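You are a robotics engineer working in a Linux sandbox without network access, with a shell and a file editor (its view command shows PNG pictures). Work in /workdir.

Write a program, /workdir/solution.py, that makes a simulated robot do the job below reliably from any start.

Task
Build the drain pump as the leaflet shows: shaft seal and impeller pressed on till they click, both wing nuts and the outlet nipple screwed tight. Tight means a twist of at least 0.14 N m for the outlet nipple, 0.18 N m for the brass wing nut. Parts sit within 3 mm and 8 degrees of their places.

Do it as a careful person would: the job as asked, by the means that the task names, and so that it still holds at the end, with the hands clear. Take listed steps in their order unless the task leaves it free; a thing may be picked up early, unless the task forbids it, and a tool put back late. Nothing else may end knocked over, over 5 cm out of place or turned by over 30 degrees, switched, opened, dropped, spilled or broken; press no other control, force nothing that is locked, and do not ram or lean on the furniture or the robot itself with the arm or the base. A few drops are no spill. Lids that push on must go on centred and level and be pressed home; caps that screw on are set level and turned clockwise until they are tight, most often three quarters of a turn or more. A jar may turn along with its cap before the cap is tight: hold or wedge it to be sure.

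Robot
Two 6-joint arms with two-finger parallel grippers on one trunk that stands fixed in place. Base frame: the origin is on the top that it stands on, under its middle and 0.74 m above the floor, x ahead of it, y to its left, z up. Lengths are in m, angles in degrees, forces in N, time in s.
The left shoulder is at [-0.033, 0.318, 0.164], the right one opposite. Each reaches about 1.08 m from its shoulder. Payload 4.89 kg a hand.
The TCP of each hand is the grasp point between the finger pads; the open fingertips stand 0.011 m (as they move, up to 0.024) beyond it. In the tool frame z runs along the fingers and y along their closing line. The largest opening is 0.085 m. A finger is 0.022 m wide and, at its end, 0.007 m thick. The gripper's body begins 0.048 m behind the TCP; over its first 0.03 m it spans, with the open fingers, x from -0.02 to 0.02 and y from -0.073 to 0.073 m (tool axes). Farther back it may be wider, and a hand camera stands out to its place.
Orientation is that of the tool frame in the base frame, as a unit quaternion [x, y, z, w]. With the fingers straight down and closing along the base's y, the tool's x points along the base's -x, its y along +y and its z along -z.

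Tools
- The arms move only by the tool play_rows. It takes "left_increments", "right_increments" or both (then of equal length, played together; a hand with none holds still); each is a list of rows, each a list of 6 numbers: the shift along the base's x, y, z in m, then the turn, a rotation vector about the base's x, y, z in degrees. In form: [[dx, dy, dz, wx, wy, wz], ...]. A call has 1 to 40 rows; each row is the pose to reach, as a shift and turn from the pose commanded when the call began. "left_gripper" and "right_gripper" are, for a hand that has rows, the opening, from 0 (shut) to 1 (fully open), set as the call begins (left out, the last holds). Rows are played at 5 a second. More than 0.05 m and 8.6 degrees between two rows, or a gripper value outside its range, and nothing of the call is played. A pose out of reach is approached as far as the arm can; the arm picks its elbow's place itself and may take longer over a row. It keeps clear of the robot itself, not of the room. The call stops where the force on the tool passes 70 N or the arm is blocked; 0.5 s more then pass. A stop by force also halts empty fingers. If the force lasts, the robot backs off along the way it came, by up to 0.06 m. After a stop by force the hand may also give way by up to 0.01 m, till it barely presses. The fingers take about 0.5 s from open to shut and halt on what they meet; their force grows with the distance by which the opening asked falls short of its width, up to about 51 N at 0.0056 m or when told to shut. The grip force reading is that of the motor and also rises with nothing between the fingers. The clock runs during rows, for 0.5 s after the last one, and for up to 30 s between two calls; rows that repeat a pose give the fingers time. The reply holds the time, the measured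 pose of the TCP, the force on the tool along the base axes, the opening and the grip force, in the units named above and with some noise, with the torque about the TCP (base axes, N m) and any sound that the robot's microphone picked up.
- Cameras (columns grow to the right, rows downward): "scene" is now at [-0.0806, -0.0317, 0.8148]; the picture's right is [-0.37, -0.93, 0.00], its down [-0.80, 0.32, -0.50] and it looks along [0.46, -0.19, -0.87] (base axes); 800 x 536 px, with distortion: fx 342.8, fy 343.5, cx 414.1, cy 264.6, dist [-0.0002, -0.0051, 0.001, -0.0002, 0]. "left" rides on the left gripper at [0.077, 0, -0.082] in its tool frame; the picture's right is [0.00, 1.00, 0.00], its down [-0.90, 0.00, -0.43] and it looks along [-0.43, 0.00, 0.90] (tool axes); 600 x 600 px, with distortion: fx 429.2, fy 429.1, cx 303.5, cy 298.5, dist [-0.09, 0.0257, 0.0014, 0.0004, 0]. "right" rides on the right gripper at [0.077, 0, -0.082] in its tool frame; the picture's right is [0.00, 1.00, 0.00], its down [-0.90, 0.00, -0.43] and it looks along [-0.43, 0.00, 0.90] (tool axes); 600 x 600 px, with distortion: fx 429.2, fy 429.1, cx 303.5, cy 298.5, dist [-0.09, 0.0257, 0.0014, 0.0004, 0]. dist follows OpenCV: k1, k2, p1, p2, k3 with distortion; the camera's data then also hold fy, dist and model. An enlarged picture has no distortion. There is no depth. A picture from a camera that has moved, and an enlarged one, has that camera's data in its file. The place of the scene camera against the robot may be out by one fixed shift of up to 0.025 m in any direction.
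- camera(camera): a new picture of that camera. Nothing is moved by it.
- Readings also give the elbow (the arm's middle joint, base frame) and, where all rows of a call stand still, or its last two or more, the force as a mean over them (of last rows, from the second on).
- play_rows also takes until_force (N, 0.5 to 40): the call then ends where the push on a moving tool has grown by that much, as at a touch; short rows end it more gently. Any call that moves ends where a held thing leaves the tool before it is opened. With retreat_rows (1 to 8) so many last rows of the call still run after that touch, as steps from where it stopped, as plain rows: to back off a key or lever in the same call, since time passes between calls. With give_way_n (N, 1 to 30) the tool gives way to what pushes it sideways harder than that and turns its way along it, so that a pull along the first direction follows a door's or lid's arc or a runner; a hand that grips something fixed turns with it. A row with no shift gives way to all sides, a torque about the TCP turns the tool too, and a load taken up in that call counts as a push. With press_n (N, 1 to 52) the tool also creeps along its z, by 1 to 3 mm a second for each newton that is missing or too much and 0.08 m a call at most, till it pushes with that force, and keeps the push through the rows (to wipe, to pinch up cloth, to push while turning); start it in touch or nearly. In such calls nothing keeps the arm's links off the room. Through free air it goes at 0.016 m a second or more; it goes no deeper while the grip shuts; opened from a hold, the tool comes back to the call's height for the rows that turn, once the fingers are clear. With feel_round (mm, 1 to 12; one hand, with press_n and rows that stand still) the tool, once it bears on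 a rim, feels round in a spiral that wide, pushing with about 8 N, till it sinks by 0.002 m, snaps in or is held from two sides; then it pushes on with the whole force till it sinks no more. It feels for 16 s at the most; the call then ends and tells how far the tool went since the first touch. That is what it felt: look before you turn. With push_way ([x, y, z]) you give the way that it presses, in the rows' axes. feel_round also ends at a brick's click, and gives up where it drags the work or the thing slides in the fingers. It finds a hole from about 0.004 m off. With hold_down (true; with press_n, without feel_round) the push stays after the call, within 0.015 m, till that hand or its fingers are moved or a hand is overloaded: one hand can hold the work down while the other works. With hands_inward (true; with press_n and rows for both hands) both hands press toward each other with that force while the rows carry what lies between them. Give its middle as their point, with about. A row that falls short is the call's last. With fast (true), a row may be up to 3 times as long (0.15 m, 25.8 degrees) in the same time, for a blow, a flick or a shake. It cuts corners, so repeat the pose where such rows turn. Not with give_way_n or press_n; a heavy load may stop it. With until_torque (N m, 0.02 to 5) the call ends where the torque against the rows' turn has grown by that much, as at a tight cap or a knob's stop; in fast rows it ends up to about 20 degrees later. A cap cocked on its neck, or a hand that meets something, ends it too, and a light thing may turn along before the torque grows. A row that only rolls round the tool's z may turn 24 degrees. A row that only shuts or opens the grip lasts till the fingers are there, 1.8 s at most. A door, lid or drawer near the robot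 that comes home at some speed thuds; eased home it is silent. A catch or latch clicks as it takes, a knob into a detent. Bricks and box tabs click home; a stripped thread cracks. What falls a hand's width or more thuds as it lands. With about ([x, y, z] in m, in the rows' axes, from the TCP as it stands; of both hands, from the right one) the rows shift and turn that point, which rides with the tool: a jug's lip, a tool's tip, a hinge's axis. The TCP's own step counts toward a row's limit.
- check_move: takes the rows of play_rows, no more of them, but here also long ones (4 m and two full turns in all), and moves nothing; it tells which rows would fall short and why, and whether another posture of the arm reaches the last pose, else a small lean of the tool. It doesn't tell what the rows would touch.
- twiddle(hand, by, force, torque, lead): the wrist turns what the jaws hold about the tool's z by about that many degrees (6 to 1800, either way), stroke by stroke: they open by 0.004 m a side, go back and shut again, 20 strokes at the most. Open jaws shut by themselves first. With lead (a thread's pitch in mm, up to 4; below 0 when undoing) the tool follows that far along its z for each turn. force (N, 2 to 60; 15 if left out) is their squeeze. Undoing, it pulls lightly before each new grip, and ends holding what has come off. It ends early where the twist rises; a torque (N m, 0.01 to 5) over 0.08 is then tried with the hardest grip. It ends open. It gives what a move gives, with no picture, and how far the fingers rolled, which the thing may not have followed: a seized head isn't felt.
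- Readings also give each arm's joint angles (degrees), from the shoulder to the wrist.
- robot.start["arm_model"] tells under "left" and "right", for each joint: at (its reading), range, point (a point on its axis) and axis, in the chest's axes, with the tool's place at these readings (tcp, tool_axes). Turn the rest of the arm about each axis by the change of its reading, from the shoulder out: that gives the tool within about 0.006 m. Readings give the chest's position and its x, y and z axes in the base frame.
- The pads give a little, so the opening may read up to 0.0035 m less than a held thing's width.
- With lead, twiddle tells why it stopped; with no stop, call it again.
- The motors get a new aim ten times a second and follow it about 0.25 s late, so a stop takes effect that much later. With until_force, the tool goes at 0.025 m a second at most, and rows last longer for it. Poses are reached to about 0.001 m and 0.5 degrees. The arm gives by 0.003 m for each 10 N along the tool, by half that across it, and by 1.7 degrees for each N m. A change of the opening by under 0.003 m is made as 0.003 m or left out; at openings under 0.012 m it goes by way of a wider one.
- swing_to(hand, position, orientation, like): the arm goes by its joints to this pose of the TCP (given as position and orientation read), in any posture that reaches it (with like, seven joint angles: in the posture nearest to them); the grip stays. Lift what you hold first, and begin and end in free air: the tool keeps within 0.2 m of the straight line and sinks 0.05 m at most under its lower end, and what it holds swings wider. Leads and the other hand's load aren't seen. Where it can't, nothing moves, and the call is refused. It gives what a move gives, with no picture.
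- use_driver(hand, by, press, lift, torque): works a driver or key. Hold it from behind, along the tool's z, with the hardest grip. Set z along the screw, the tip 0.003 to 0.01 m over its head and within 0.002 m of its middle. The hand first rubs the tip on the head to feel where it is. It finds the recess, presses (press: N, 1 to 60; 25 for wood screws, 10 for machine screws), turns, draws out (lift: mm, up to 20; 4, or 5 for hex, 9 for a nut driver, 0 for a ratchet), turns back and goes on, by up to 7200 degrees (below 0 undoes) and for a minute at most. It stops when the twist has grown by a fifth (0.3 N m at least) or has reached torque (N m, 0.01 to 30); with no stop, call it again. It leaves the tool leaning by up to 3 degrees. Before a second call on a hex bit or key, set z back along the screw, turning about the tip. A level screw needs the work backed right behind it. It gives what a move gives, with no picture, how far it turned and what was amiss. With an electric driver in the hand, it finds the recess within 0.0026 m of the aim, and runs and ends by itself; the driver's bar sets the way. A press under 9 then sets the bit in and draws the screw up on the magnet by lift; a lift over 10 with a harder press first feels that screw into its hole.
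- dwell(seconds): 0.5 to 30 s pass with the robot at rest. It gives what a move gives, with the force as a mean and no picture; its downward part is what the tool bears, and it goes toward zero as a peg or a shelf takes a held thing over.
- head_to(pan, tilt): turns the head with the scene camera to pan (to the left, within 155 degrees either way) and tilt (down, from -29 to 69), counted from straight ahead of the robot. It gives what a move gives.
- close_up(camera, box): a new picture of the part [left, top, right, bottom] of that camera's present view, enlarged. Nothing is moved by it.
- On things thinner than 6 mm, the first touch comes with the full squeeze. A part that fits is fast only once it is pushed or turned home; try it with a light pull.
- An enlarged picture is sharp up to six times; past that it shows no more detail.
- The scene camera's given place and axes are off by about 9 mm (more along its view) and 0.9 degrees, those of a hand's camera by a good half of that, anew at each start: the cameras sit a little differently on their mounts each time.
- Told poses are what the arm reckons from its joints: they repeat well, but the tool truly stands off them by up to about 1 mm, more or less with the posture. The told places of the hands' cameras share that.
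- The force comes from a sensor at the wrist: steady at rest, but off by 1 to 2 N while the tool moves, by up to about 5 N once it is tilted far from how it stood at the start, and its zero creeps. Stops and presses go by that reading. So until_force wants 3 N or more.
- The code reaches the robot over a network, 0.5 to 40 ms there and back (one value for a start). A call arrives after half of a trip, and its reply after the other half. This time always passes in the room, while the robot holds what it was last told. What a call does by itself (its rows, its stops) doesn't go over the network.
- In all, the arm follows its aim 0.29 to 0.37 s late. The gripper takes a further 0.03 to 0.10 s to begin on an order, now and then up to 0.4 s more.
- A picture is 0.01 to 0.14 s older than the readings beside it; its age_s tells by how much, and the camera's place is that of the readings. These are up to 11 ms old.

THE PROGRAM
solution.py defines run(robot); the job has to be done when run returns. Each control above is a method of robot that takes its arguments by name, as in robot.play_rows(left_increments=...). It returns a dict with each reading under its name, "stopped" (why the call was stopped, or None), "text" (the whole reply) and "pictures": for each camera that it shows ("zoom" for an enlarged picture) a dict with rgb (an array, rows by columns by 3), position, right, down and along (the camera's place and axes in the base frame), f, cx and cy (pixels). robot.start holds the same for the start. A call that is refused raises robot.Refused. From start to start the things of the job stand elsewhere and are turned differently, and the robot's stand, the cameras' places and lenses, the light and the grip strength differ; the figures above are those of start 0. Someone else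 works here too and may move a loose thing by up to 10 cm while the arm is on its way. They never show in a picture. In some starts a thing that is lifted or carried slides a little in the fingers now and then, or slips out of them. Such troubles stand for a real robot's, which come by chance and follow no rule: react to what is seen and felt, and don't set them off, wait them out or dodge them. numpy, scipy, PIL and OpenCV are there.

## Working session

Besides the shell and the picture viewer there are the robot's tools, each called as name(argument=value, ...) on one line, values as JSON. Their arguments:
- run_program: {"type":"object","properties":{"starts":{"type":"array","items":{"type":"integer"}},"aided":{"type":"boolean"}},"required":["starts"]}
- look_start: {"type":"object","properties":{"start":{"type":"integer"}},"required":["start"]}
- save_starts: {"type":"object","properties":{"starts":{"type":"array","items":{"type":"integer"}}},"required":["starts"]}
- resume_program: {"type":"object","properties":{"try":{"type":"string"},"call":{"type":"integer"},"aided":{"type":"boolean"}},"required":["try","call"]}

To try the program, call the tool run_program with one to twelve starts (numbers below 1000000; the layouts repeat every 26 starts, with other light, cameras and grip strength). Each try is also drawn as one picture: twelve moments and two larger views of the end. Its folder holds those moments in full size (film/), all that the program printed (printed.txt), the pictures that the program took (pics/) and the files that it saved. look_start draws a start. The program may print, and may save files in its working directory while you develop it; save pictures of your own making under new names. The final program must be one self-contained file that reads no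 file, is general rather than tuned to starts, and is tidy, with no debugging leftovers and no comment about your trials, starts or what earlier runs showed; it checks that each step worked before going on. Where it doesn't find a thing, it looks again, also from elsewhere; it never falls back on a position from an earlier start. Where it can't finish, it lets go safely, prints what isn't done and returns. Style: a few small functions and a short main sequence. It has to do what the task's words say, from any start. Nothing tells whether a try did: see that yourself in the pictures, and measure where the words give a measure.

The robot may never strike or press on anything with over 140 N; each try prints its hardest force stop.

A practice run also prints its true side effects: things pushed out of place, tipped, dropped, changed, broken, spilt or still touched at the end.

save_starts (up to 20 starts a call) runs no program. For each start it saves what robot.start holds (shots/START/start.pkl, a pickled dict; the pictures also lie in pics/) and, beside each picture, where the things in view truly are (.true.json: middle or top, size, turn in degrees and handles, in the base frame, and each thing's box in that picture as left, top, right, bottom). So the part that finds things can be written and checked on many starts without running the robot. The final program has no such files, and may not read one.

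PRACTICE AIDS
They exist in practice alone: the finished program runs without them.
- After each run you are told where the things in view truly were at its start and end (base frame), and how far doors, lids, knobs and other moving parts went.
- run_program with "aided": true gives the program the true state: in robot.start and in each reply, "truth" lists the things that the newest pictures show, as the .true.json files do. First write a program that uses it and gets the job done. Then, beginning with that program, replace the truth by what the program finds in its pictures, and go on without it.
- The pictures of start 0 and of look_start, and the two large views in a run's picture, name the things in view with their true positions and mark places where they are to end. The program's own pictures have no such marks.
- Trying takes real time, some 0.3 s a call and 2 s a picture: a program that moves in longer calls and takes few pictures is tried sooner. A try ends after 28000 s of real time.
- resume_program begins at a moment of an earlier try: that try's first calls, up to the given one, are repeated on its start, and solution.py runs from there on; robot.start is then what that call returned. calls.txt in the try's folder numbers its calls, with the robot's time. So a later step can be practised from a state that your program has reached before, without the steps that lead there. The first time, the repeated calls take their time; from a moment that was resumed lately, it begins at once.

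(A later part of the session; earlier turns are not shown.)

```bash
cd /workdir && cat src/i_build.py; cat src/x_dbg.py src/y.py src/z.py src/mk.sh dev/st.py
```

```text
# ---------------------------------------------------------------- putting parts on the pump

SEAL_SEAT, IMPELLER_SEAT, RING_SEAT, HOUSING_SEAT = (0, 0, 71), (0, 0, 83), (0, 0, 65.5), (0, 0, 71.2)
NUT_SEATS, BALL_SEAT, NIPPLE_SEAT = ((-STUD, 0, 102.4), (STUD, 0, 102.4)), (0, OUTLET, 96), (0, OUTLET, 103)
SHAFT_TOP, STUD_TOP, OUTLET_TOP = 93.7, 111, 113.2
ANY_TURN = range(0, 360, 10)


def on_pump(bench, seat, height=None):
    """The pose of a seat (mm in the motor's frame), or of the place at another height over it."""
    return bench.pump.pose @ frame(np.array([*seat[:2], seat[2] if height is None else height]) * MM)


def sees_pump(bench, seat, reach, turns=(0,)):
    """Measures the pump from the builder's hand, most closely round a seat; tells whether it is there."""
    arm = bench.builder
    views = [bench.look(arm, on_pump(bench, seat)[:3, 3], 0.045), bench.look(arm)]
    for view in views:
        view.screens = [arm.held] if arm.held else []
    return track(views, bench.pump, reach, turns)


def hover(bench, seat, hold, turns, roll=None, width=None):
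    """Goes high over a seat, with the wrist near a roll if one is given, and finds the pump; gives the turn taken."""
    arm = bench.builder
    for _ in range(3):
        high = on_pump(bench, seat, bench.pump.shape.height / MM + 15)
        poses = np.array([high @ spin(turn) @ inv(hold) for turn in turns])
        costs = 0 if roll is None else abs(joints_for(arm.hand, poses)[:, 5] - roll) / 10
        plan = choose(bench, arm, [[backed(pose), pose] for pose in poses], costs, width or arm.width, arm.load, [bench.pump])
        if not plan:
            raise Trouble('the hand cannot get over the pump')
        go(bench, plan, plan.poses[-1], width)
        if arm.held:
            check_hold(bench, arm)
        if sees_pump(bench, seat, 0.02, range(-20, 21, 2)):
            return heading(inv(high) @ plan.poses[-1] @ hold)
        lose(bench, bench.pump)
        survey(bench, ['motor'])
        if not bench.named('motor'):
            bench.things.append(bench.pump)
        bench.pump = bench.named('motor')[0]
    raise Trouble('the pump could not be measured')


def line_up(bench, seat, entry, turns=ANY_TURN, roll=None):
    """Brings the held part level over its seat, just above the height at which it first touches."""
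    arm = bench.builder
    turn = spin(hover(bench, seat, arm.hold, turns, roll))
    arm.line(on_pump(bench, seat, entry + 8) @ turn @ inv(arm.hold))
    check_hold(bench, arm, closely=True)
    if not sees_pump(bench, seat, 0.002):
        raise Trouble(f'the {arm.held.name} could not be lined up')
    arm.line(on_pump(bench, seat, entry + 2.5) @ turn @ inv(arm.hold))


def sink(arm, height, force=5):
    """Lowers the held part to rest at a height (mm), feeling round for the hole if it stands on the rim."""
    lower(arm, height * MM, force)
    if arm.held.pose[2, 3] > (height + 6) * MM:
        arm.play(np.zeros((4, 6)), press_n=8, feel_round=3)
        arm.lift(3 * MM)
        lower(arm, height * MM, force)
    if arm.held.pose[2, 3] > (height + 2.5) * MM:
        raise Trouble(f'the {arm.held.name} does not go down to its seat')


def add(bench, part, seat):
    """Makes a part a piece of the pump; one whose turn is not fixed counts as a plain post."""
    pump, kind, shape = bench.pump, part.kind, part.shape
    if kind.period in (60, 180):
        shape = Shape(solids=[post(shape.radius / MM, 0, shape.height / MM)])
    pump.shape = pump.shape.plus(shape, np.array(seat) * MM)
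    pump.kind = pump.kind._replace(shape=pump.shape)
    if part.name in ('impeller', 'housing'):
        skin, *circles = ((radius, height + seat[2]) for radius, height in (kind.skin, *kind.circles))
        pump.kind = pump.kind._replace(circles=circles, skin=skin, tint=kind.tint)


def stand_motor(bench):
    bench.pump = make_handy(bench, 'motor')


def lay_on_shaft(bench, name, seat):
    fetch(bench, name)
    bench.builder.clicks = 0
    line_up(bench, seat, SHAFT_TOP)
    sink(bench.builder, seat[2] + 1)
    add(bench, release(bench.builder), seat)


def press_home(bench, seat, height):
    """Presses on a part of this height (mm) on the shaft, with the fingers astride the shaft, till it clicks."""
    arm, width = bench.builder, 0.009
    tips = inv(rise(fingertips(width)) @ DOWN)
    turn = spin(hover(bench, seat, tips, ANY_TURN, width=width))
    arm.line(on_pump(bench, seat, max(seat[2] + height, SHAFT_TOP) + 6) @ turn @ inv(tips))
    arm.lift((seat[2] + height - 3) * MM - (arm.pose @ tips)[2, 3], 0.0025, until_force=5)
    for force in (25, 38, 52):
        arm.play(np.zeros((8, 6)), press_n=force)
        if arm.clicks:
            break
    arm.lift(0.04)
    if not arm.clicks:
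        raise Trouble('there was no click')


def red_on_seat(bench):
    """The share of the ring's seat that the builder's camera sees as red."""
    seat, shares = on_pump(bench, RING_SEAT), []
    view = bench.look(bench.builder, seat[:3, 3], 0.04)
    view.screens = [bench.pump]
    for radius in (25.4, 28):
        points = carry(seat, rim(radius, 5)[:, :3] * MM)
        red, green, _ = view.colours(points[None])[0].T
        shown = view.shows(points)
        shares.append(np.sum(shown & (2 * np.log(red / green) > 0.4)) / max(shown.sum(), 12))
    return min(shares)


def settle_ring(bench, turn):
    """Centres a ring that hangs askew, from inside and from outside, and presses it down."""
    arm, above = bench.builder, 115
    turn = spin(hover(bench, RING_SEAT, inv(rise(fingertips(0.03)) @ DOWN), (turn, turn + 180), width=0.03))
    for first, then, height in ((12, 35, 97.5), (74, 58.6, 66.5), (50, 50, 69)):
        start = on_pump(bench, RING_SEAT, above) @ turn @ rise(fingertips(then * MM)) @ DOWN
        arm.line(start, width=first * MM)
        arm.lift((height - above) * MM, 0.005, until_force=6)
        arm.grip(then * MM)
        arm.grip(first * MM)
        arm.line(start)
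    arm.lift(0.025, width=0.07)


def lay_ring(bench):
    """Lets the ring down over the impeller, held by its wall with the fingers away from the studs, and settles it."""
    arm = bench.builder
    if not bench.named('ring'):
        hover(bench, RING_SEAT, inv(rise(0.04) @ DOWN), ANY_TURN, width=OPEN)
    if bench.named('ring') or red_on_seat(bench) < 0.1:
        fetch(bench, 'ring')
        level = heading(inv(arm.hold) @ DOWN)
        line_up(bench, RING_SEAT, 103, (-level, 180 - level))
        lower(arm, 0.097, force=4)
        lose(bench, release(arm))
    bench.loose['ring'] = 1
    for turn in (45, 135, 45, 135):
        share = red_on_seat(bench)
        if share > 0.96:
            bench.loose['ring'] = 0
            return add(bench, Thing(KINDS['ring'], frame()), RING_SEAT)
        if share > 0.1:
            settle_ring(bench, turn)
    raise Trouble('the ring does not lie round the boss')


def lay_housing(bench):
    fetch(bench, 'housing')
    line_up(bench, HOUSING_SEAT, STUD_TOP, (0,))
    sink(bench.builder, HOUSING_SEAT[2], force=10)
    add(bench, release(bench.builder), HOUSING_SEAT)


def lay_ball(bench):
    arm = bench.builder
    fetch(bench, 'ball')
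    line_up(bench, BALL_SEAT, OUTLET_TOP)
    lower(arm, (OUTLET_TOP - GRIPS['ball'].tips) * MM, force=4)
    ball = release(arm)
    ball.pose = on_pump(bench, BALL_SEAT, BALL_SEAT[2] + 7)
    if not tinted(bench.look(arm, ball.middle, 0.02), ball):
        raise Trouble('the ball does not lie in the outlet')
    add(bench, ball, BALL_SEAT)


# ---------------------------------------------------------------- screwing

class Thread(NamedTuple):
    """In mm: the heights at which the part first touches and at which it rests on the thread, and the pitch.
    grip is how it is held to be turned."""
    entry: float
    start: float
    pitch: float
    grip: Grip


THREADS = {'nut': Thread(STUD_TOP, 108.5, 1, Grip(11.2, 2.8, 38)),
           'nipple': Thread(OUTLET_TOP + 1, 114, 4, Grip(8, 33.8, 44))}
FIRST_STROKE = 310
SNUG_TWIST, NUT_TWIST, NIPPLE_TWIST = 0.13, 0.26, 0.24


def turning(degrees, step, depth=0.0):
    """Rows that turn the tool clockwise by so much, at a depth under where it stands."""
    angles = np.linspace(0, degrees, int(np.ceil(abs(degrees) / step)) + 1)[1:]
    return np.c_[np.zeros((len(angles), 2)), 0 * angles - depth, np.zeros((len(angles), 2)), -angles]


def upward_force(arm):
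    arm.play(np.zeros((3, 6)))
    return arm.reading('wrist_force')[2]


def start_thread(bench, name, seat):
    """Sets a part on its thread and turns it till a light pull shows that it has caught."""
    arm, thread = bench.builder, THREADS[name]
    fetch(bench, name)
    line_up(bench, seat, thread.entry, roll=-160)
    free = upward_force(arm)
    sink(arm, thread.start)
    stroke = min(FIRST_STROKE, LIMITS[5, 1] - 5 - arm.joints[5])
    rows = turning(stroke, 8.2, 2 * MM)
    rows[:, 2] += rows[:, 5] / 360 * (thread.pitch + 0.7) * MM
    arm.play(np.vstack([(0, 0, -2 * MM, 0, 0, 0), rows]), about=(arm.held.pose - arm.pose)[:3, 3].tolist())
    for _ in range(4):
        arm.lift(2.5 * MM)
        pull = free - upward_force(arm)
        if pull > 3:
            break
    else:
        raise Trouble(f'the {name} did not catch its thread')
    arm.lift(-0.3 * MM * pull)
    part = release(arm)
    part.turned = stroke
    bench.screws[seat] = part
    add(bench, part, seat)


def get_round(bench, seat):
    """Puts the open fingers round the part on a thread, with room for the wrist to turn."""
    arm, part = bench.builder, bench.screws[seat]
    grip = THREADS[part.name].grip
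    turns = heading(inv(bench.pump.pose) @ part.pose) + np.arange(0, 360, part.kind.period or 15)
    turn = hover(bench, seat, inv(grasp(grip)), turns, -110, grip.opening * MM)
    part.pose = on_pump(bench, seat, part.pose[2, 3] / MM) @ spin(turn)
    views = [bench.look(arm, part.middle, 0.03)]
    if not track(views, part, 0.001, range(-36, 37, 3), (0.001, 0.001, 0.0015, 0, 0, 10)):
        raise Trouble(f'the {part.name} is not on its thread')
    turn = heading(inv(bench.pump.pose) @ part.pose) if part.kind.period else turn
    reach_round(arm, part, on_pump(bench, seat, part.pose[2, 3] / MM) @ spin(turn) @ grasp(grip))
    return part


def let_go_of(arm, part):
    grip = THREADS[part.name].grip
    part.pose = arm.pose @ inv(grasp(grip))
    arm.grip(grip.opening * MM)
    arm.lift(0.045)


def run_down(bench, seat, degrees):
    """Spins a part down its thread by half turns, till it has turned so far in all or begins to resist."""
    arm, lean_on = bench.builder, 4 * MM
    part = get_round(bench, seat)
    thread = THREADS[part.name]
    while True:
        by, before = min(degrees - part.turned, 180), arm.pose
        end = (0, 0, -thread.pitch * MM * by / 360, 0, 0, -by)
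        rows = np.vstack([np.zeros((3, 6)), (0, 0, -lean_on, 0, 0, 0), turning(by, 22.5, lean_on), end, end])
        stopped = arm.play(rows, 0, until_torque=0.2)
        part.turned += (heading(before) - heading(arm.pose) + 90) % 360 - 90
        if stopped or part.turned > degrees - 10:
            return let_go_of(arm, part)
        arm.play(np.vstack([np.zeros((3, 6)), turning(-180, 22.5)]), thread.grip.opening * MM)


def tighten(bench, seat, most, target):
    """Turns a part on, by so many degrees at most, leaning on it so that the pump stays; tells whether it is tight."""
    arm, lean_on = bench.builder, 7 * MM
    part = get_round(bench, seat)
    turned, twist = 0, 0.0
    upward_force(arm)
    free = arm.reading('ft_torque')[2]
    arm.grip(0)
    arm.lift(-lean_on)
    while twist < target and turned < most:
        step = np.clip(90 * (target - twist), 4, 20) if turned else 4
        rows = turning(step, 10)
        arm.play(np.vstack([rows, rows[-1], rows[-1]]))
        turned, twist = turned + step, arm.reading('ft_torque')[2] - free
    arm.play([(0, 0, 0, 0, 0, 2 * twist)] * 2)
    arm.lift(lean_on)
    let_go_of(arm, part)
    return twist >= target


def tighten_nuts(bench):
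    """Tightens the nuts by turns, so that the housing stays level: till one is snug, then till both are tight."""
    tight = []
    for seat in NUT_SEATS[::-1] * 8:
        tight.append(tighten(bench, seat, 120, NUT_TWIST if any(tight) else SNUG_TWIST))
        if sum(tight) > 2 and all(tight[-2:]):
            return
    raise Trouble('the wing nuts do not get tight')


def tighten_nipple(bench):
    if not any(tighten(bench, NIPPLE_SEAT, 200, NIPPLE_TWIST) for _ in range(4)):
        raise Trouble('the nipple does not get tight')


# ---------------------------------------------------------------- the job

def raise_hands(bench):
    for arm in (bench.builder, bench.helper):
        wake(arm)


def find_parts(bench):
    """Finds the parts, and notes the area of the table that they and the robot stand on."""
    look_with_head(bench)
    for arm in (bench.builder, bench.helper):
        look_with_hand(bench, arm)
    survey(bench, GRIPS, looks=14)
    survey(bench, ['motor'])
    feet = [thing.balls[thing.balls[:, 2] < 0.02, :2] for thing in bench.things]
    sides = ConvexHull(np.vstack([FEET, *feet])).equations
    bench.ground = GROUND[(GROUND[:, :2] @ sides[:, :2].T + sides[:, 2] < -0.02).all(1)]


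def free_hands(bench):
    """Draws the hands back; what they still hold is set down, what they lost is to be searched for."""
    for arm in (bench.builder, bench.helper):
        if arm.holding:
            set_down(bench, arm)
        arm.line(backed(arm.pose), 0.012)
        if arm.held:
            bench.loose[arm.held.name] += 1
            bench.dropped.add(arm.held.name)
            lose(bench, release(arm))


def recover(bench):
    """Gets ready to try a step again; a pump that is still open is stood ready anew."""
    free_hands(bench)
    if bench.pump and bench.loose['ring']:
        stand_motor(bench)


def withdraw(bench):
    """Ends with the hands empty, if they can be emptied, and high."""
    for _ in range(2):
        with contextlib.suppress(Trouble):
            free_hands(bench)
    for arm in (bench.builder, bench.helper):
        arm.lift(max(0.3 - arm.pose[2, 3], 0))


def attempt(bench, step, *details):
    """Does a step, trying again where it goes wrong."""
    for tries in range(8):
        try:
            if tries:
                recover(bench)
            return step(bench, *details)
        except Trouble as trouble:
            last = trouble
    raise last


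STEPS = (('raise the hands', raise_hands),
         ('find the parts', find_parts),
         ('stand the motor ready', stand_motor),
         ('put the seal on', lay_on_shaft, 'seal', SEAL_SEAT),
         ('press the seal home', press_home, SEAL_SEAT, 12),
         ('put the impeller on', lay_on_shaft, 'impeller', IMPELLER_SEAT),
         ('press the impeller home', press_home, IMPELLER_SEAT, 13),
         ('lay the ring round the boss', lay_ring),
         ('put the housing on', lay_housing),
         ('start the first wing nut', start_thread, 'nut', NUT_SEATS[0]),
         ('run the first wing nut down', run_down, NUT_SEATS[0], 1870),
         ('start the second wing nut', start_thread, 'nut', NUT_SEATS[1]),
         ('run the second wing nut down', run_down, NUT_SEATS[1], 1870),
         ('tighten the wing nuts', tighten_nuts),
         ('put the ball in', lay_ball),
         ('start the nipple', start_thread, 'nipple', NIPPLE_SEAT),
         ('run the nipple down', run_down, NIPPLE_SEAT, 800),
         ('tighten the nipple', tighten_nipple))


def run(robot):
    bench, steps = Bench(robot), list(STEPS)
    try:
        while steps:
            attempt(bench, *steps[0][1:])
            steps.pop(0)
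    except (Trouble, robot.Refused) as trouble:
        print(f'Gave up: {trouble}. Not done: {"; ".join(step[0] for step in steps)}.')
    withdraw(bench)

import pickle,time,traceback
def overlay(view,*things,name=None):
    im=np.clip((view.rgb/255.)**0.7*255,0,255).astype(np.uint8).copy()
    for t in things:
        for u in view.outline(t)[1]: cv2.circle(im,(int(u[0]*8),int(u[1]*8)),8,(255,0,255),-1,cv2.LINE_AA,3)
    if name: cv2.imwrite(name+'.jpg',im[...,::-1])
    return im
def P(pose): return '(%.1f %.1f %.1f | %.1f lean %.1f)'%(*(pose[:3,3]*1000),heading(pose),min(lean(pose),180-lean(pose)))
class Spy:
    def __init__(s,r): s.r=r; s.start=r.start; s.Refused=r.Refused; s.truth=r.start.get('truth',[]); s.n=0; s.t=0; s.pics=0
    def __getattr__(s,k):
        def f(**a):
            o=getattr(s.r,k)(**a); s.n+=1; s.t=o.get('clock',s.t); s.pics+=k=='close_up'
            if o.get('pictures') and 'truth' in o: s.truth=o['truth']
            return o
        return f
def say(arm,tag):
    r=arm.reply; s=r['text']; i=s.lower().find('heard')
    print('  %-9s #%d t=%.0f %s w=%.1f g=%.0f F=%s T=%s %s %s'%(tag,arm.robot.n,r['clock'],P(arm.pose),arm.width*1000,arm.reading('grip_force'),arm.reading('wrist_force'),arm.reading('ft_torque'),(r['stopped'] or '')[:100],s[i:i+60].split('\n')[0] if i>=0 else ''))
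def inventory(bench):
    for t in bench.things: print('   inv',t.name,P(t.pose),'doubt %.3f score %.2f'%(t.doubt,t.score))

import os,sys
RESUME=None
VERBOSE=True
def _wrap(name,show):
    f=globals()[name]
    def g(*a,**k):
        o=f(*a,**k); s=show(o,*a,**k)
        if s: print(s)
        return o
    globals()[name]=g
_S={'n':0}
def _shot(view,*things,tag=''):
    _S['n']+=1; n='o%03d_%s'%(_S['n'],tag); overlay(view,*things,name=n)
    pickle.dump(([dict({k:x for k,x in v.__dict__.items() if k not in('rgb','tones','fields','screens')},screens=[_flat(t,{}) for t in v.screens]) for v in _S['fit'][0]],_flat(things[0],{})),open(n+'.pkl','wb')); return n
_look=Bench.look
def look(self,*a):
    v=_look(self,*a); v.call=self.robot.n-_S.get('base',0); _S['view']=v; return v
Bench.look=look
_fit=fit
def fit(views,thing,*a,**k):
    o=_fit(views,thing,*a,**k); _S['share']=o; _S['fit']=(views,thing.at(thing.pose)); return o
def _last(tag):
    v,t=_S['fit']; return '%s share %.2f %s'%(P(t.pose),_S['share'],_shot(v[0] if tag=='pump' else v[-1],t,tag=tag))
def _accepted(o,thing,twin):
    v=_S['fit'][0]; _S['fit']=(v,twin); _S['share']=twin.score
    return '   track %s %s %s'%(thing.name,o,_last('pump' if len(v)==2 and thing.name=='motor' else thing.name))
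_wrap('accept',_accepted)
_wrap('measure_hold',lambda o,b,arm:'   holds %s %s %s hold %s'%(arm.held.name,o,_last('held'),P(inv(arm.hold)@DOWN)))
def _red(o,b):
    _S['fit']=([_S['view']],Thing(KINDS['ring'],on_pump(b,RING_SEAT))); _S['share']=o; return '   red '+_last('red')
_wrap('red_on_seat',_red)
_wrap('align',lambda o,views,thing:'   align %s %d views %s mount %s'%(thing.name,len(views),_last('cal'),np.round(views[0].mount*[1e3,1e3,1e3,1,1,1],2)))
_play=Arm.play
def play(self,rows,width=None,**o):
    r=_play(self,rows,width,**o); st=[f.name for f in traceback.extract_stack()[:-1] if f.name not in('shift','line','lift','play','g','<lambda>','<genexpr>')]
    if r or st[-1] not in ('grip','upward_force','follow','go_straight') or self.held and not self.holding: say(self,self.hand[0]+':'+st[-1][:9])
    return r
Arm.play=play
_attempt=attempt
_wrap('enter',lambda o,b,t:'   seen %s %s doubt %.3f score %.2f'%(t.name,P(t.pose),t.doubt,t.score) if t.name=='motor' or t.doubt<.02 and _S.get('k',0)>1 else None)
_expect=Arm.expect
def expect(self,goal):
    try: _expect(self,goal)
    except Trouble: print('   MISS',P(goal),self.joints,self.reply['text'][:420]); raise
Arm.expect=expect
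def _state(bench):
    d=dict(bench.__dict__); d.pop('robot'); d['builder'],d['helper']=({k:v for k,v in a.__dict__.items() if k!='robot'} for a in (bench.builder,bench.helper))
    for a in ('builder','helper'): d[a]['reply']={k:v for k,v in d[a]['reply'].items() if k!='pictures'}
    return d
class _Pk(pickle.Pickler):
    def persistent_id(s,o): return o.__name__ if isinstance(o,type) and o in (Thing,Shape,Kind) else None
    def reducer_override(s,o): return NotImplemented
def _flat(o,memo):
    if id(o) in memo: return memo[id(o)]
    if isinstance(o,Kind): return ('@Kind',[_flat(x,memo) for x in o])
    if isinstance(o,(Thing,Shape)):
        memo[id(o)]=r=['@'+type(o).__name__,{}]; r[1].update({k:_flat(v,memo) for k,v in o.__dict__.items()}); return r
    if isinstance(o,dict): return {k:_flat(v,memo) for k,v in o.items()}
    if isinstance(o,list): return [_flat(v,memo) for v in o]
    return o
def _unflat(o,memo):
    if id(o) in memo: return memo[id(o)]
    if isinstance(o,tuple) and len(o)==2 and isinstance(o[0],str) and o[0]=='@Kind':
        v=[_unflat(x,memo) for x in o[1]]; k=KINDS[v[0]]
        if len(v[1].edges)==len(k.shape.edges) and len(v[1].solids)==len(k.shape.solids): return k
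        return k._replace(shape=v[1],circles=v[3],skin=v[4],tint=GREY if tuple(v[5])==GREY else v[5])
    if isinstance(o,list) and o and isinstance(o[0],str) and o[0][:1]=='@':
        memo[id(o)]=r=object.__new__({'@Thing':Thing,'@Shape':Shape}[o[0]]); r.__dict__.update({k:_unflat(v,memo) for k,v in o[1].items()}); return r
    if isinstance(o,dict): return {k:_unflat(v,memo) for k,v in o.items()}
    if isinstance(o,list): return [_unflat(v,memo) for v in o]
    return o
def attempt(bench,step,*d):
    k=_S['k']=_S.get('k',-1)+1
    if RESUME and k<RESUME[1]: return
    if RESUME and k==RESUME[1]:
        import glob
        s=_unflat(pickle.load(open(glob.glob('/workdir/runs/%s*/state%02d.pkl'%RESUME)[0],'rb')),{}); bench.robot.n=s.pop('n')
        for a in ('builder','helper'): getattr(bench,a).__dict__.update(s.pop(a))
        bench.__dict__.update(s)
    else:
        if k: bench.builder.play(np.zeros((1,6)))
        pickle.dump(_flat(dict(_state(bench),n=bench.robot.n),{}),open('state%02d.pkl'%k,'wb'))
    print('STEP %d %s call %d t=%.0f cpu=%.0f'%(k,STEPS[k][0],bench.robot.n,bench.robot.t,time.process_time()))
    def w(bench,*d):
        try: return step(bench,*d)
        except Trouble as e:
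            _S.setdefault('troubles',[]).append('%d:%s'%(k,e)); print('TROUBLE',e,[f.name for f in traceback.extract_tb(e.__traceback__)][1:]); raise
    _attempt(bench,w,*d)
    if k==1: inventory(bench)
_run=run
def run(robot):
    robot=Spy(robot); out=sys.stdout; sys.stdout=open('log.txt','w',buffering=1)
    try: _run(robot)
    except Exception: _S.setdefault('troubles',[]).append('CRASH '+traceback.format_exc()[-700:]); traceback.print_exc(file=sys.stdout)
    sys.stdout=out
    print(*[l.strip()[:200] for l in open('log.txt') if l.startswith('Gave')],'END t=%.0f pics=%d cpu=%.0f'%(robot.t,robot.pics,time.process_time()),_S.get('troubles',''))
def run(robot):
    for pan,tilt in ((80,45),(-80,45)):
        robot.head_to(pan=pan,tilt=tilt); robot.camera(camera='scene')
cd /workdir/src; cat a_geo.py b_shapes.py c_see.py d_kin.py e_arm.py f_plan.py g_find.py h_hand.py i_build.py "$@" > ../solution.py
"""load('030_start29',2) -> g, bench  (offline replay of planning and vision)"""
import sys,glob,pickle,json,numpy as np,cv2
sys.path.insert(0,'/workdir/dev')
from data import *
np.set_printoptions(precision=3,suppress=True,linewidth=170)
g=lib(*'a_geo b_shapes c_see d_kin e_arm f_plan g_find h_hand i_build x_dbg'.split())
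y=open('/workdir/src/y.py').read(); exec(y[y.index('def _unflat'):y.index('def attempt')],g)
G=type('G',(),g)
def folder(run): return glob.glob('/workdir/runs/%s'%run)[0]
def load(run,k):
    s=g['_unflat'](pickle.load(open(folder(run)+'/state%02d.pkl'%k,'rb')),{}); s.pop('n')
    R=type('R',(),dict(start=s['builder']['reply']))(); b=g['Bench'](R)
    for a in ('builder','helper'): getattr(b,a).__dict__.update(s.pop(a))
    b.__dict__.update(s)
    for a in (b.builder,b.helper):
        if hasattr(a,'first_turn'): a.outmost=min(a.first_turn,g['OUTMOST'][a.hand])
    return b
def shot(run,n):
    f=glob.glob(folder(run)+'/o%03d_*.pkl'%n)[0]; vs,t=pickle.load(open(f,'rb')); out=[]
    for d in vs:
        v=object.__new__(g['View']); v.__dict__.update(d); v.screens=[g['_unflat'](x,{}) for x in d['screens']]; v.fields={}
        v.rgb=cv2.imread(pic(run,d['call']))[...,::-1].copy()
        v.tones=np.sqrt(cv2.GaussianBlur(v.rgb.astype(np.float32),(0,0),1.0)+4); out.append(v)
    return out,g['_unflat'](t,{})
def pic(run,call):
    C=[int(l.split()[0]) for l in open(folder(run)+'/calls.txt') if 'close_up' in l]
    F=sorted(glob.glob(folder(run)+'/pics/*_zoom.png'),key=lambda f:int(f.split('/')[-1].split('_')[0]))
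    return F[C.index(call)-len(C)]
```

```bash
cd /workdir; ls runs | tail -30; grep -n "STEP 11" -A75 runs/040_start71/log.txt | cut -c1-220
```

```text
036_start51
036_start52
036_start53
036_start54
036_start55
036_start56
036_start57
036_start58
036_start59
036_start60
036_start61
036_start62
037_start56
038_start56
039_start0
039_start30
039_start4
039_start8
040_start63
040_start64
040_start65
040_start66
040_start67
040_start68
040_start69
040_start70
040_start71
040_start72
040_start73
040_start74
321:STEP 11 start the second wing nut call 545 t=1145 cpu=215
322-   seen nipple (603.3 -610.7 0.0 | 0.0 lean 0.0) doubt 0.012 score 0.69
323-   seen board (206.0 -69.4 0.0 | -8.8 lean 0.0) doubt 0.012 score 0.60
324-   seen motor (231.0 121.3 0.0 | -106.2 lean 0.0) doubt 0.012 score 0.75
325-   seen board (202.8 -69.3 0.0 | -11.0 lean 0.0) doubt 0.012 score 0.71
326-   seen board (201.1 -69.6 0.0 | -8.5 lean 0.0) doubt 0.012 score 0.73
327-   seen board (202.3 -69.5 0.0 | -8.6 lean 0.0) doubt 0.012 score 0.79
328-   seen motor (229.0 121.6 0.0 | -106.0 lean 0.0) doubt 0.012 score 0.64
329-   seen nipple (605.5 -608.9 0.0 | 0.0 lean 0.0) doubt 0.012 score 0.69
330-   seen board (201.6 -69.6 0.0 | -8.5 lean 0.0) doubt 0.012 score 0.76
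331-   seen nut (261.7 -448.4 0.0 | 65.3 lean 0.0) doubt 0.012 score 0.49
332-   track nut False (249.9 -432.5 0.0 | 128.8 lean 0.0) share 0.14 o066_nut
333-TROUBLE the nut was not where it had been seen ['start_thread', 'fetch', 'make_handy', 'relocate', 'inspect']
334-  r:free_hand #578 t=1234 (296.7 -389.6 200.1 | 60.0 lean 14.8) w=85.3 g=0 F=[ 0.   0.6 -0.9] T=[-0.09  0.03  0.  ]  
335-  l:free_hand #579 t=1235 (386.1 368.5 419.6 | -165.2 lean 0.4) w=68.4 g=0 F=[-0.4 -0.3 -0.6] T=[ 0.03 -0.05  0.  ]  
336-   seen ball (259.7 -444.8 0.0 | 0.0 lean 0.0) doubt 0.012 score 0.94
337-   seen nipple (605.2 -608.1 0.0 | -0.0 lean 0.0) doubt 0.012 score 0.66
338-   seen ball (259.1 -445.3 0.0 | -0.0 lean 0.0) doubt 0.012 score 0.97
339-   seen board (203.8 -69.7 0.0 | -8.7 lean 0.0) doubt 0.012 score 0.78
340-   seen board (203.1 -69.4 0.0 | -6.5 lean 0.0) doubt 0.012 score 0.67
341-   seen board (201.6 -69.8 0.0 | -8.5 lean 0.0) doubt 0.012 score 0.73
342-   seen board (201.9 -69.6 0.0 | -8.7 lean 0.0) doubt 0.012 score 0.80
343-   seen motor (228.6 121.6 0.0 | -105.9 lean 0.0) doubt 0.012 score 0.66
344-   seen nipple (605.5 -608.6 0.0 | 0.0 lean 0.0) doubt 0.012 score 0.71
345-   seen nipple (603.8 -607.2 0.0 | 0.0 lean 0.0) doubt 0.012 score 0.68
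346-   seen nipple (602.2 -607.9 0.0 | -0.0 lean 0.0) doubt 0.012 score 0.61
347-   seen board (206.2 -67.9 0.0 | -8.6 lean 0.0) doubt 0.012 score 0.73
348-   seen board (203.2 -68.9 0.0 | -8.7 lean 0.0) doubt 0.012 score 0.74
349-   seen motor (230.3 121.6 0.0 | -106.1 lean 0.0) doubt 0.012 score 0.81
350-   seen nut (134.6 -19.5 0.0 | 171.5 lean 0.0) doubt 0.012 score 0.45
351-   track nut False (133.2 -18.9 0.0 | 171.4 lean 0.0) share 0.24 o067_nut
352-TROUBLE the nut was not where it had been seen ['start_thread', 'fetch', 'take', 'look_over', 'inspect']
353-  r:free_hand #620 t=1345 (134.3 -20.1 200.1 | -8.6 lean 0.3) w=28.3 g=0 F=[0.4 0.4 0.2] T=[-0.04  0.08 -0.02]  
354-  l:free_hand #621 t=1346 (385.9 368.8 419.5 | -165.2 lean 0.4) w=68.4 g=0 F=[ 0.4 -0.2 -0.5] T=[0.02 0.06 0.01]  
355-   seen board (202.7 -69.1 0.0 | -8.7 lean 0.0) doubt 0.012 score 0.86
356-   seen motor (229.5 121.4 0.0 | -106.2 lean 0.0) doubt 0.012 score 0.78
357-   seen board (204.6 -68.8 0.0 | -8.7 lean 0.0) doubt 0.012 score 0.77
358-   seen board (202.4 -70.1 0.0 | -8.6 lean 0.0) doubt 0.012 score 0.76
359-   seen motor (229.4 120.8 0.0 | -106.4 lean 0.0) doubt 0.025 score 0.68
360-   seen board (201.9 -70.4 0.0 | -8.6 lean 0.0) doubt 0.012 score 0.69
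361-   seen motor (227.6 119.6 0.0 | -106.2 lean 0.0) doubt 0.025 score 0.75
362-   seen board (201.5 -68.9 0.0 | -8.7 lean 0.0) doubt 0.012 score 0.70
363-   seen ball (259.2 -443.7 0.0 | 0.0 lean 0.0) doubt 0.012 score 0.97
364-   seen nipple (605.9 -608.8 0.0 | -0.0 lean 0.0) doubt 0.012 score 0.67
365-   seen nipple (603.8 -607.9 0.0 | -0.0 lean 0.0) doubt 0.012 score 0.77
366-   seen board (202.6 -69.6 0.0 | -8.7 lean 0.0) doubt 0.012 score 0.76
367-   seen motor (229.6 120.8 0.0 | -106.0 lean 0.0) doubt 0.012 score 0.82
368-   seen board (201.8 -70.3 0.0 | -8.6 lean 0.0) doubt 0.012 score 0.70
369-   seen nipple (604.7 -609.7 0.0 | -0.0 lean 0.0) doubt 0.012 score 0.74
370-   seen board (201.5 -69.9 0.0 | -8.6 lean 0.0) doubt 0.012 score 0.56
371-   seen nipple (603.6 -608.4 0.0 | -0.0 lean 0.0) doubt 0.012 score 0.86
372-   seen nipple (606.0 -608.8 0.0 | 0.0 lean 0.0) doubt 0.012 score 0.60
373-   seen board (206.2 -69.1 0.0 | -8.6 lean 0.0) doubt 0.012 score 0.71
374-   seen motor (231.1 121.6 0.0 | -106.2 lean 0.0) doubt 0.012 score 0.79
375-   seen board (202.7 -69.5 0.0 | -8.7 lean 0.0) doubt 0.012 score 0.76
376-   seen motor (229.7 120.9 0.0 | -106.0 lean 0.0) doubt 0.012 score 0.82
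377-   seen board (201.9 -70.2 0.0 | -8.6 lean 0.0) doubt 0.012 score 0.66
378-   seen ball (259.9 -444.5 0.0 | 0.0 lean 0.0) doubt 0.012 score 0.94
379-   seen nipple (605.9 -608.7 0.0 | -0.0 lean 0.0) doubt 0.012 score 0.61
380-TROUBLE found no nut ['start_thread', 'fetch', 'make_handy']
381-  r:free_hand #690 t=1536 (725.5 -471.2 268.2 | -74.8 lean 14.9) w=85.3 g=0 F=[-0.1  0.4  0.9] T=[-0.08  0.   -0.02]  
382-  l:free_hand #691 t=1537 (386.1 368.5 419.5 | -165.2 lean 0.4) w=68.4 g=0 F=[ 0.3 -0.5 -0.7] T=[0.06 0.05 0.  ]  
383-   seen board (202.6 -69.7 0.0 | -8.7 lean 0.0) doubt 0.012 score 0.74
384-   seen motor (229.7 120.8 0.0 | -106.0 lean 0.0) doubt 0.012 score 0.83
385-   seen board (201.9 -70.1 0.0 | -8.6 lean 0.0) doubt 0.012 score 0.70
386-   seen motor (227.8 119.5 0.0 | -106.2 lean 0.0) doubt 0.025 score 0.75
387-   seen board (201.1 -69.9 0.0 | -8.7 lean 0.0) doubt 0.012 score 0.65
388-   seen nipple (602.8 -607.9 0.0 | 0.0 lean 0.0) doubt 0.012 score 0.76
389-   seen nipple (606.0 -608.7 0.0 | 0.0 lean 0.0) doubt 0.012 score 0.61
390-   seen board (202.6 -69.8 0.0 | -8.7 lean 0.0) doubt 0.012 score 0.74
391-   seen motor (229.7 120.6 0.0 | -106.0 lean 0.0) doubt 0.012 score 0.83
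392-   seen board (202.0 -67.9 0.0 | -8.7 lean 0.0) doubt 0.012 score 0.72
393-   seen motor (230.9 120.9 0.0 | -106.0 lean 0.0) doubt 0.012 score 0.86
394-   seen board (202.0 -70.1 0.0 | -8.5 lean 0.0) doubt 0.012 score 0.70
395-   seen ball (259.2 -443.4 0.0 | 0.0 lean 0.0) doubt 0.012 score 0.94
396-   seen nipple (606.0 -608.7 0.0 | 0.0 lean 0.0) doubt 0.012 score 0.60
```

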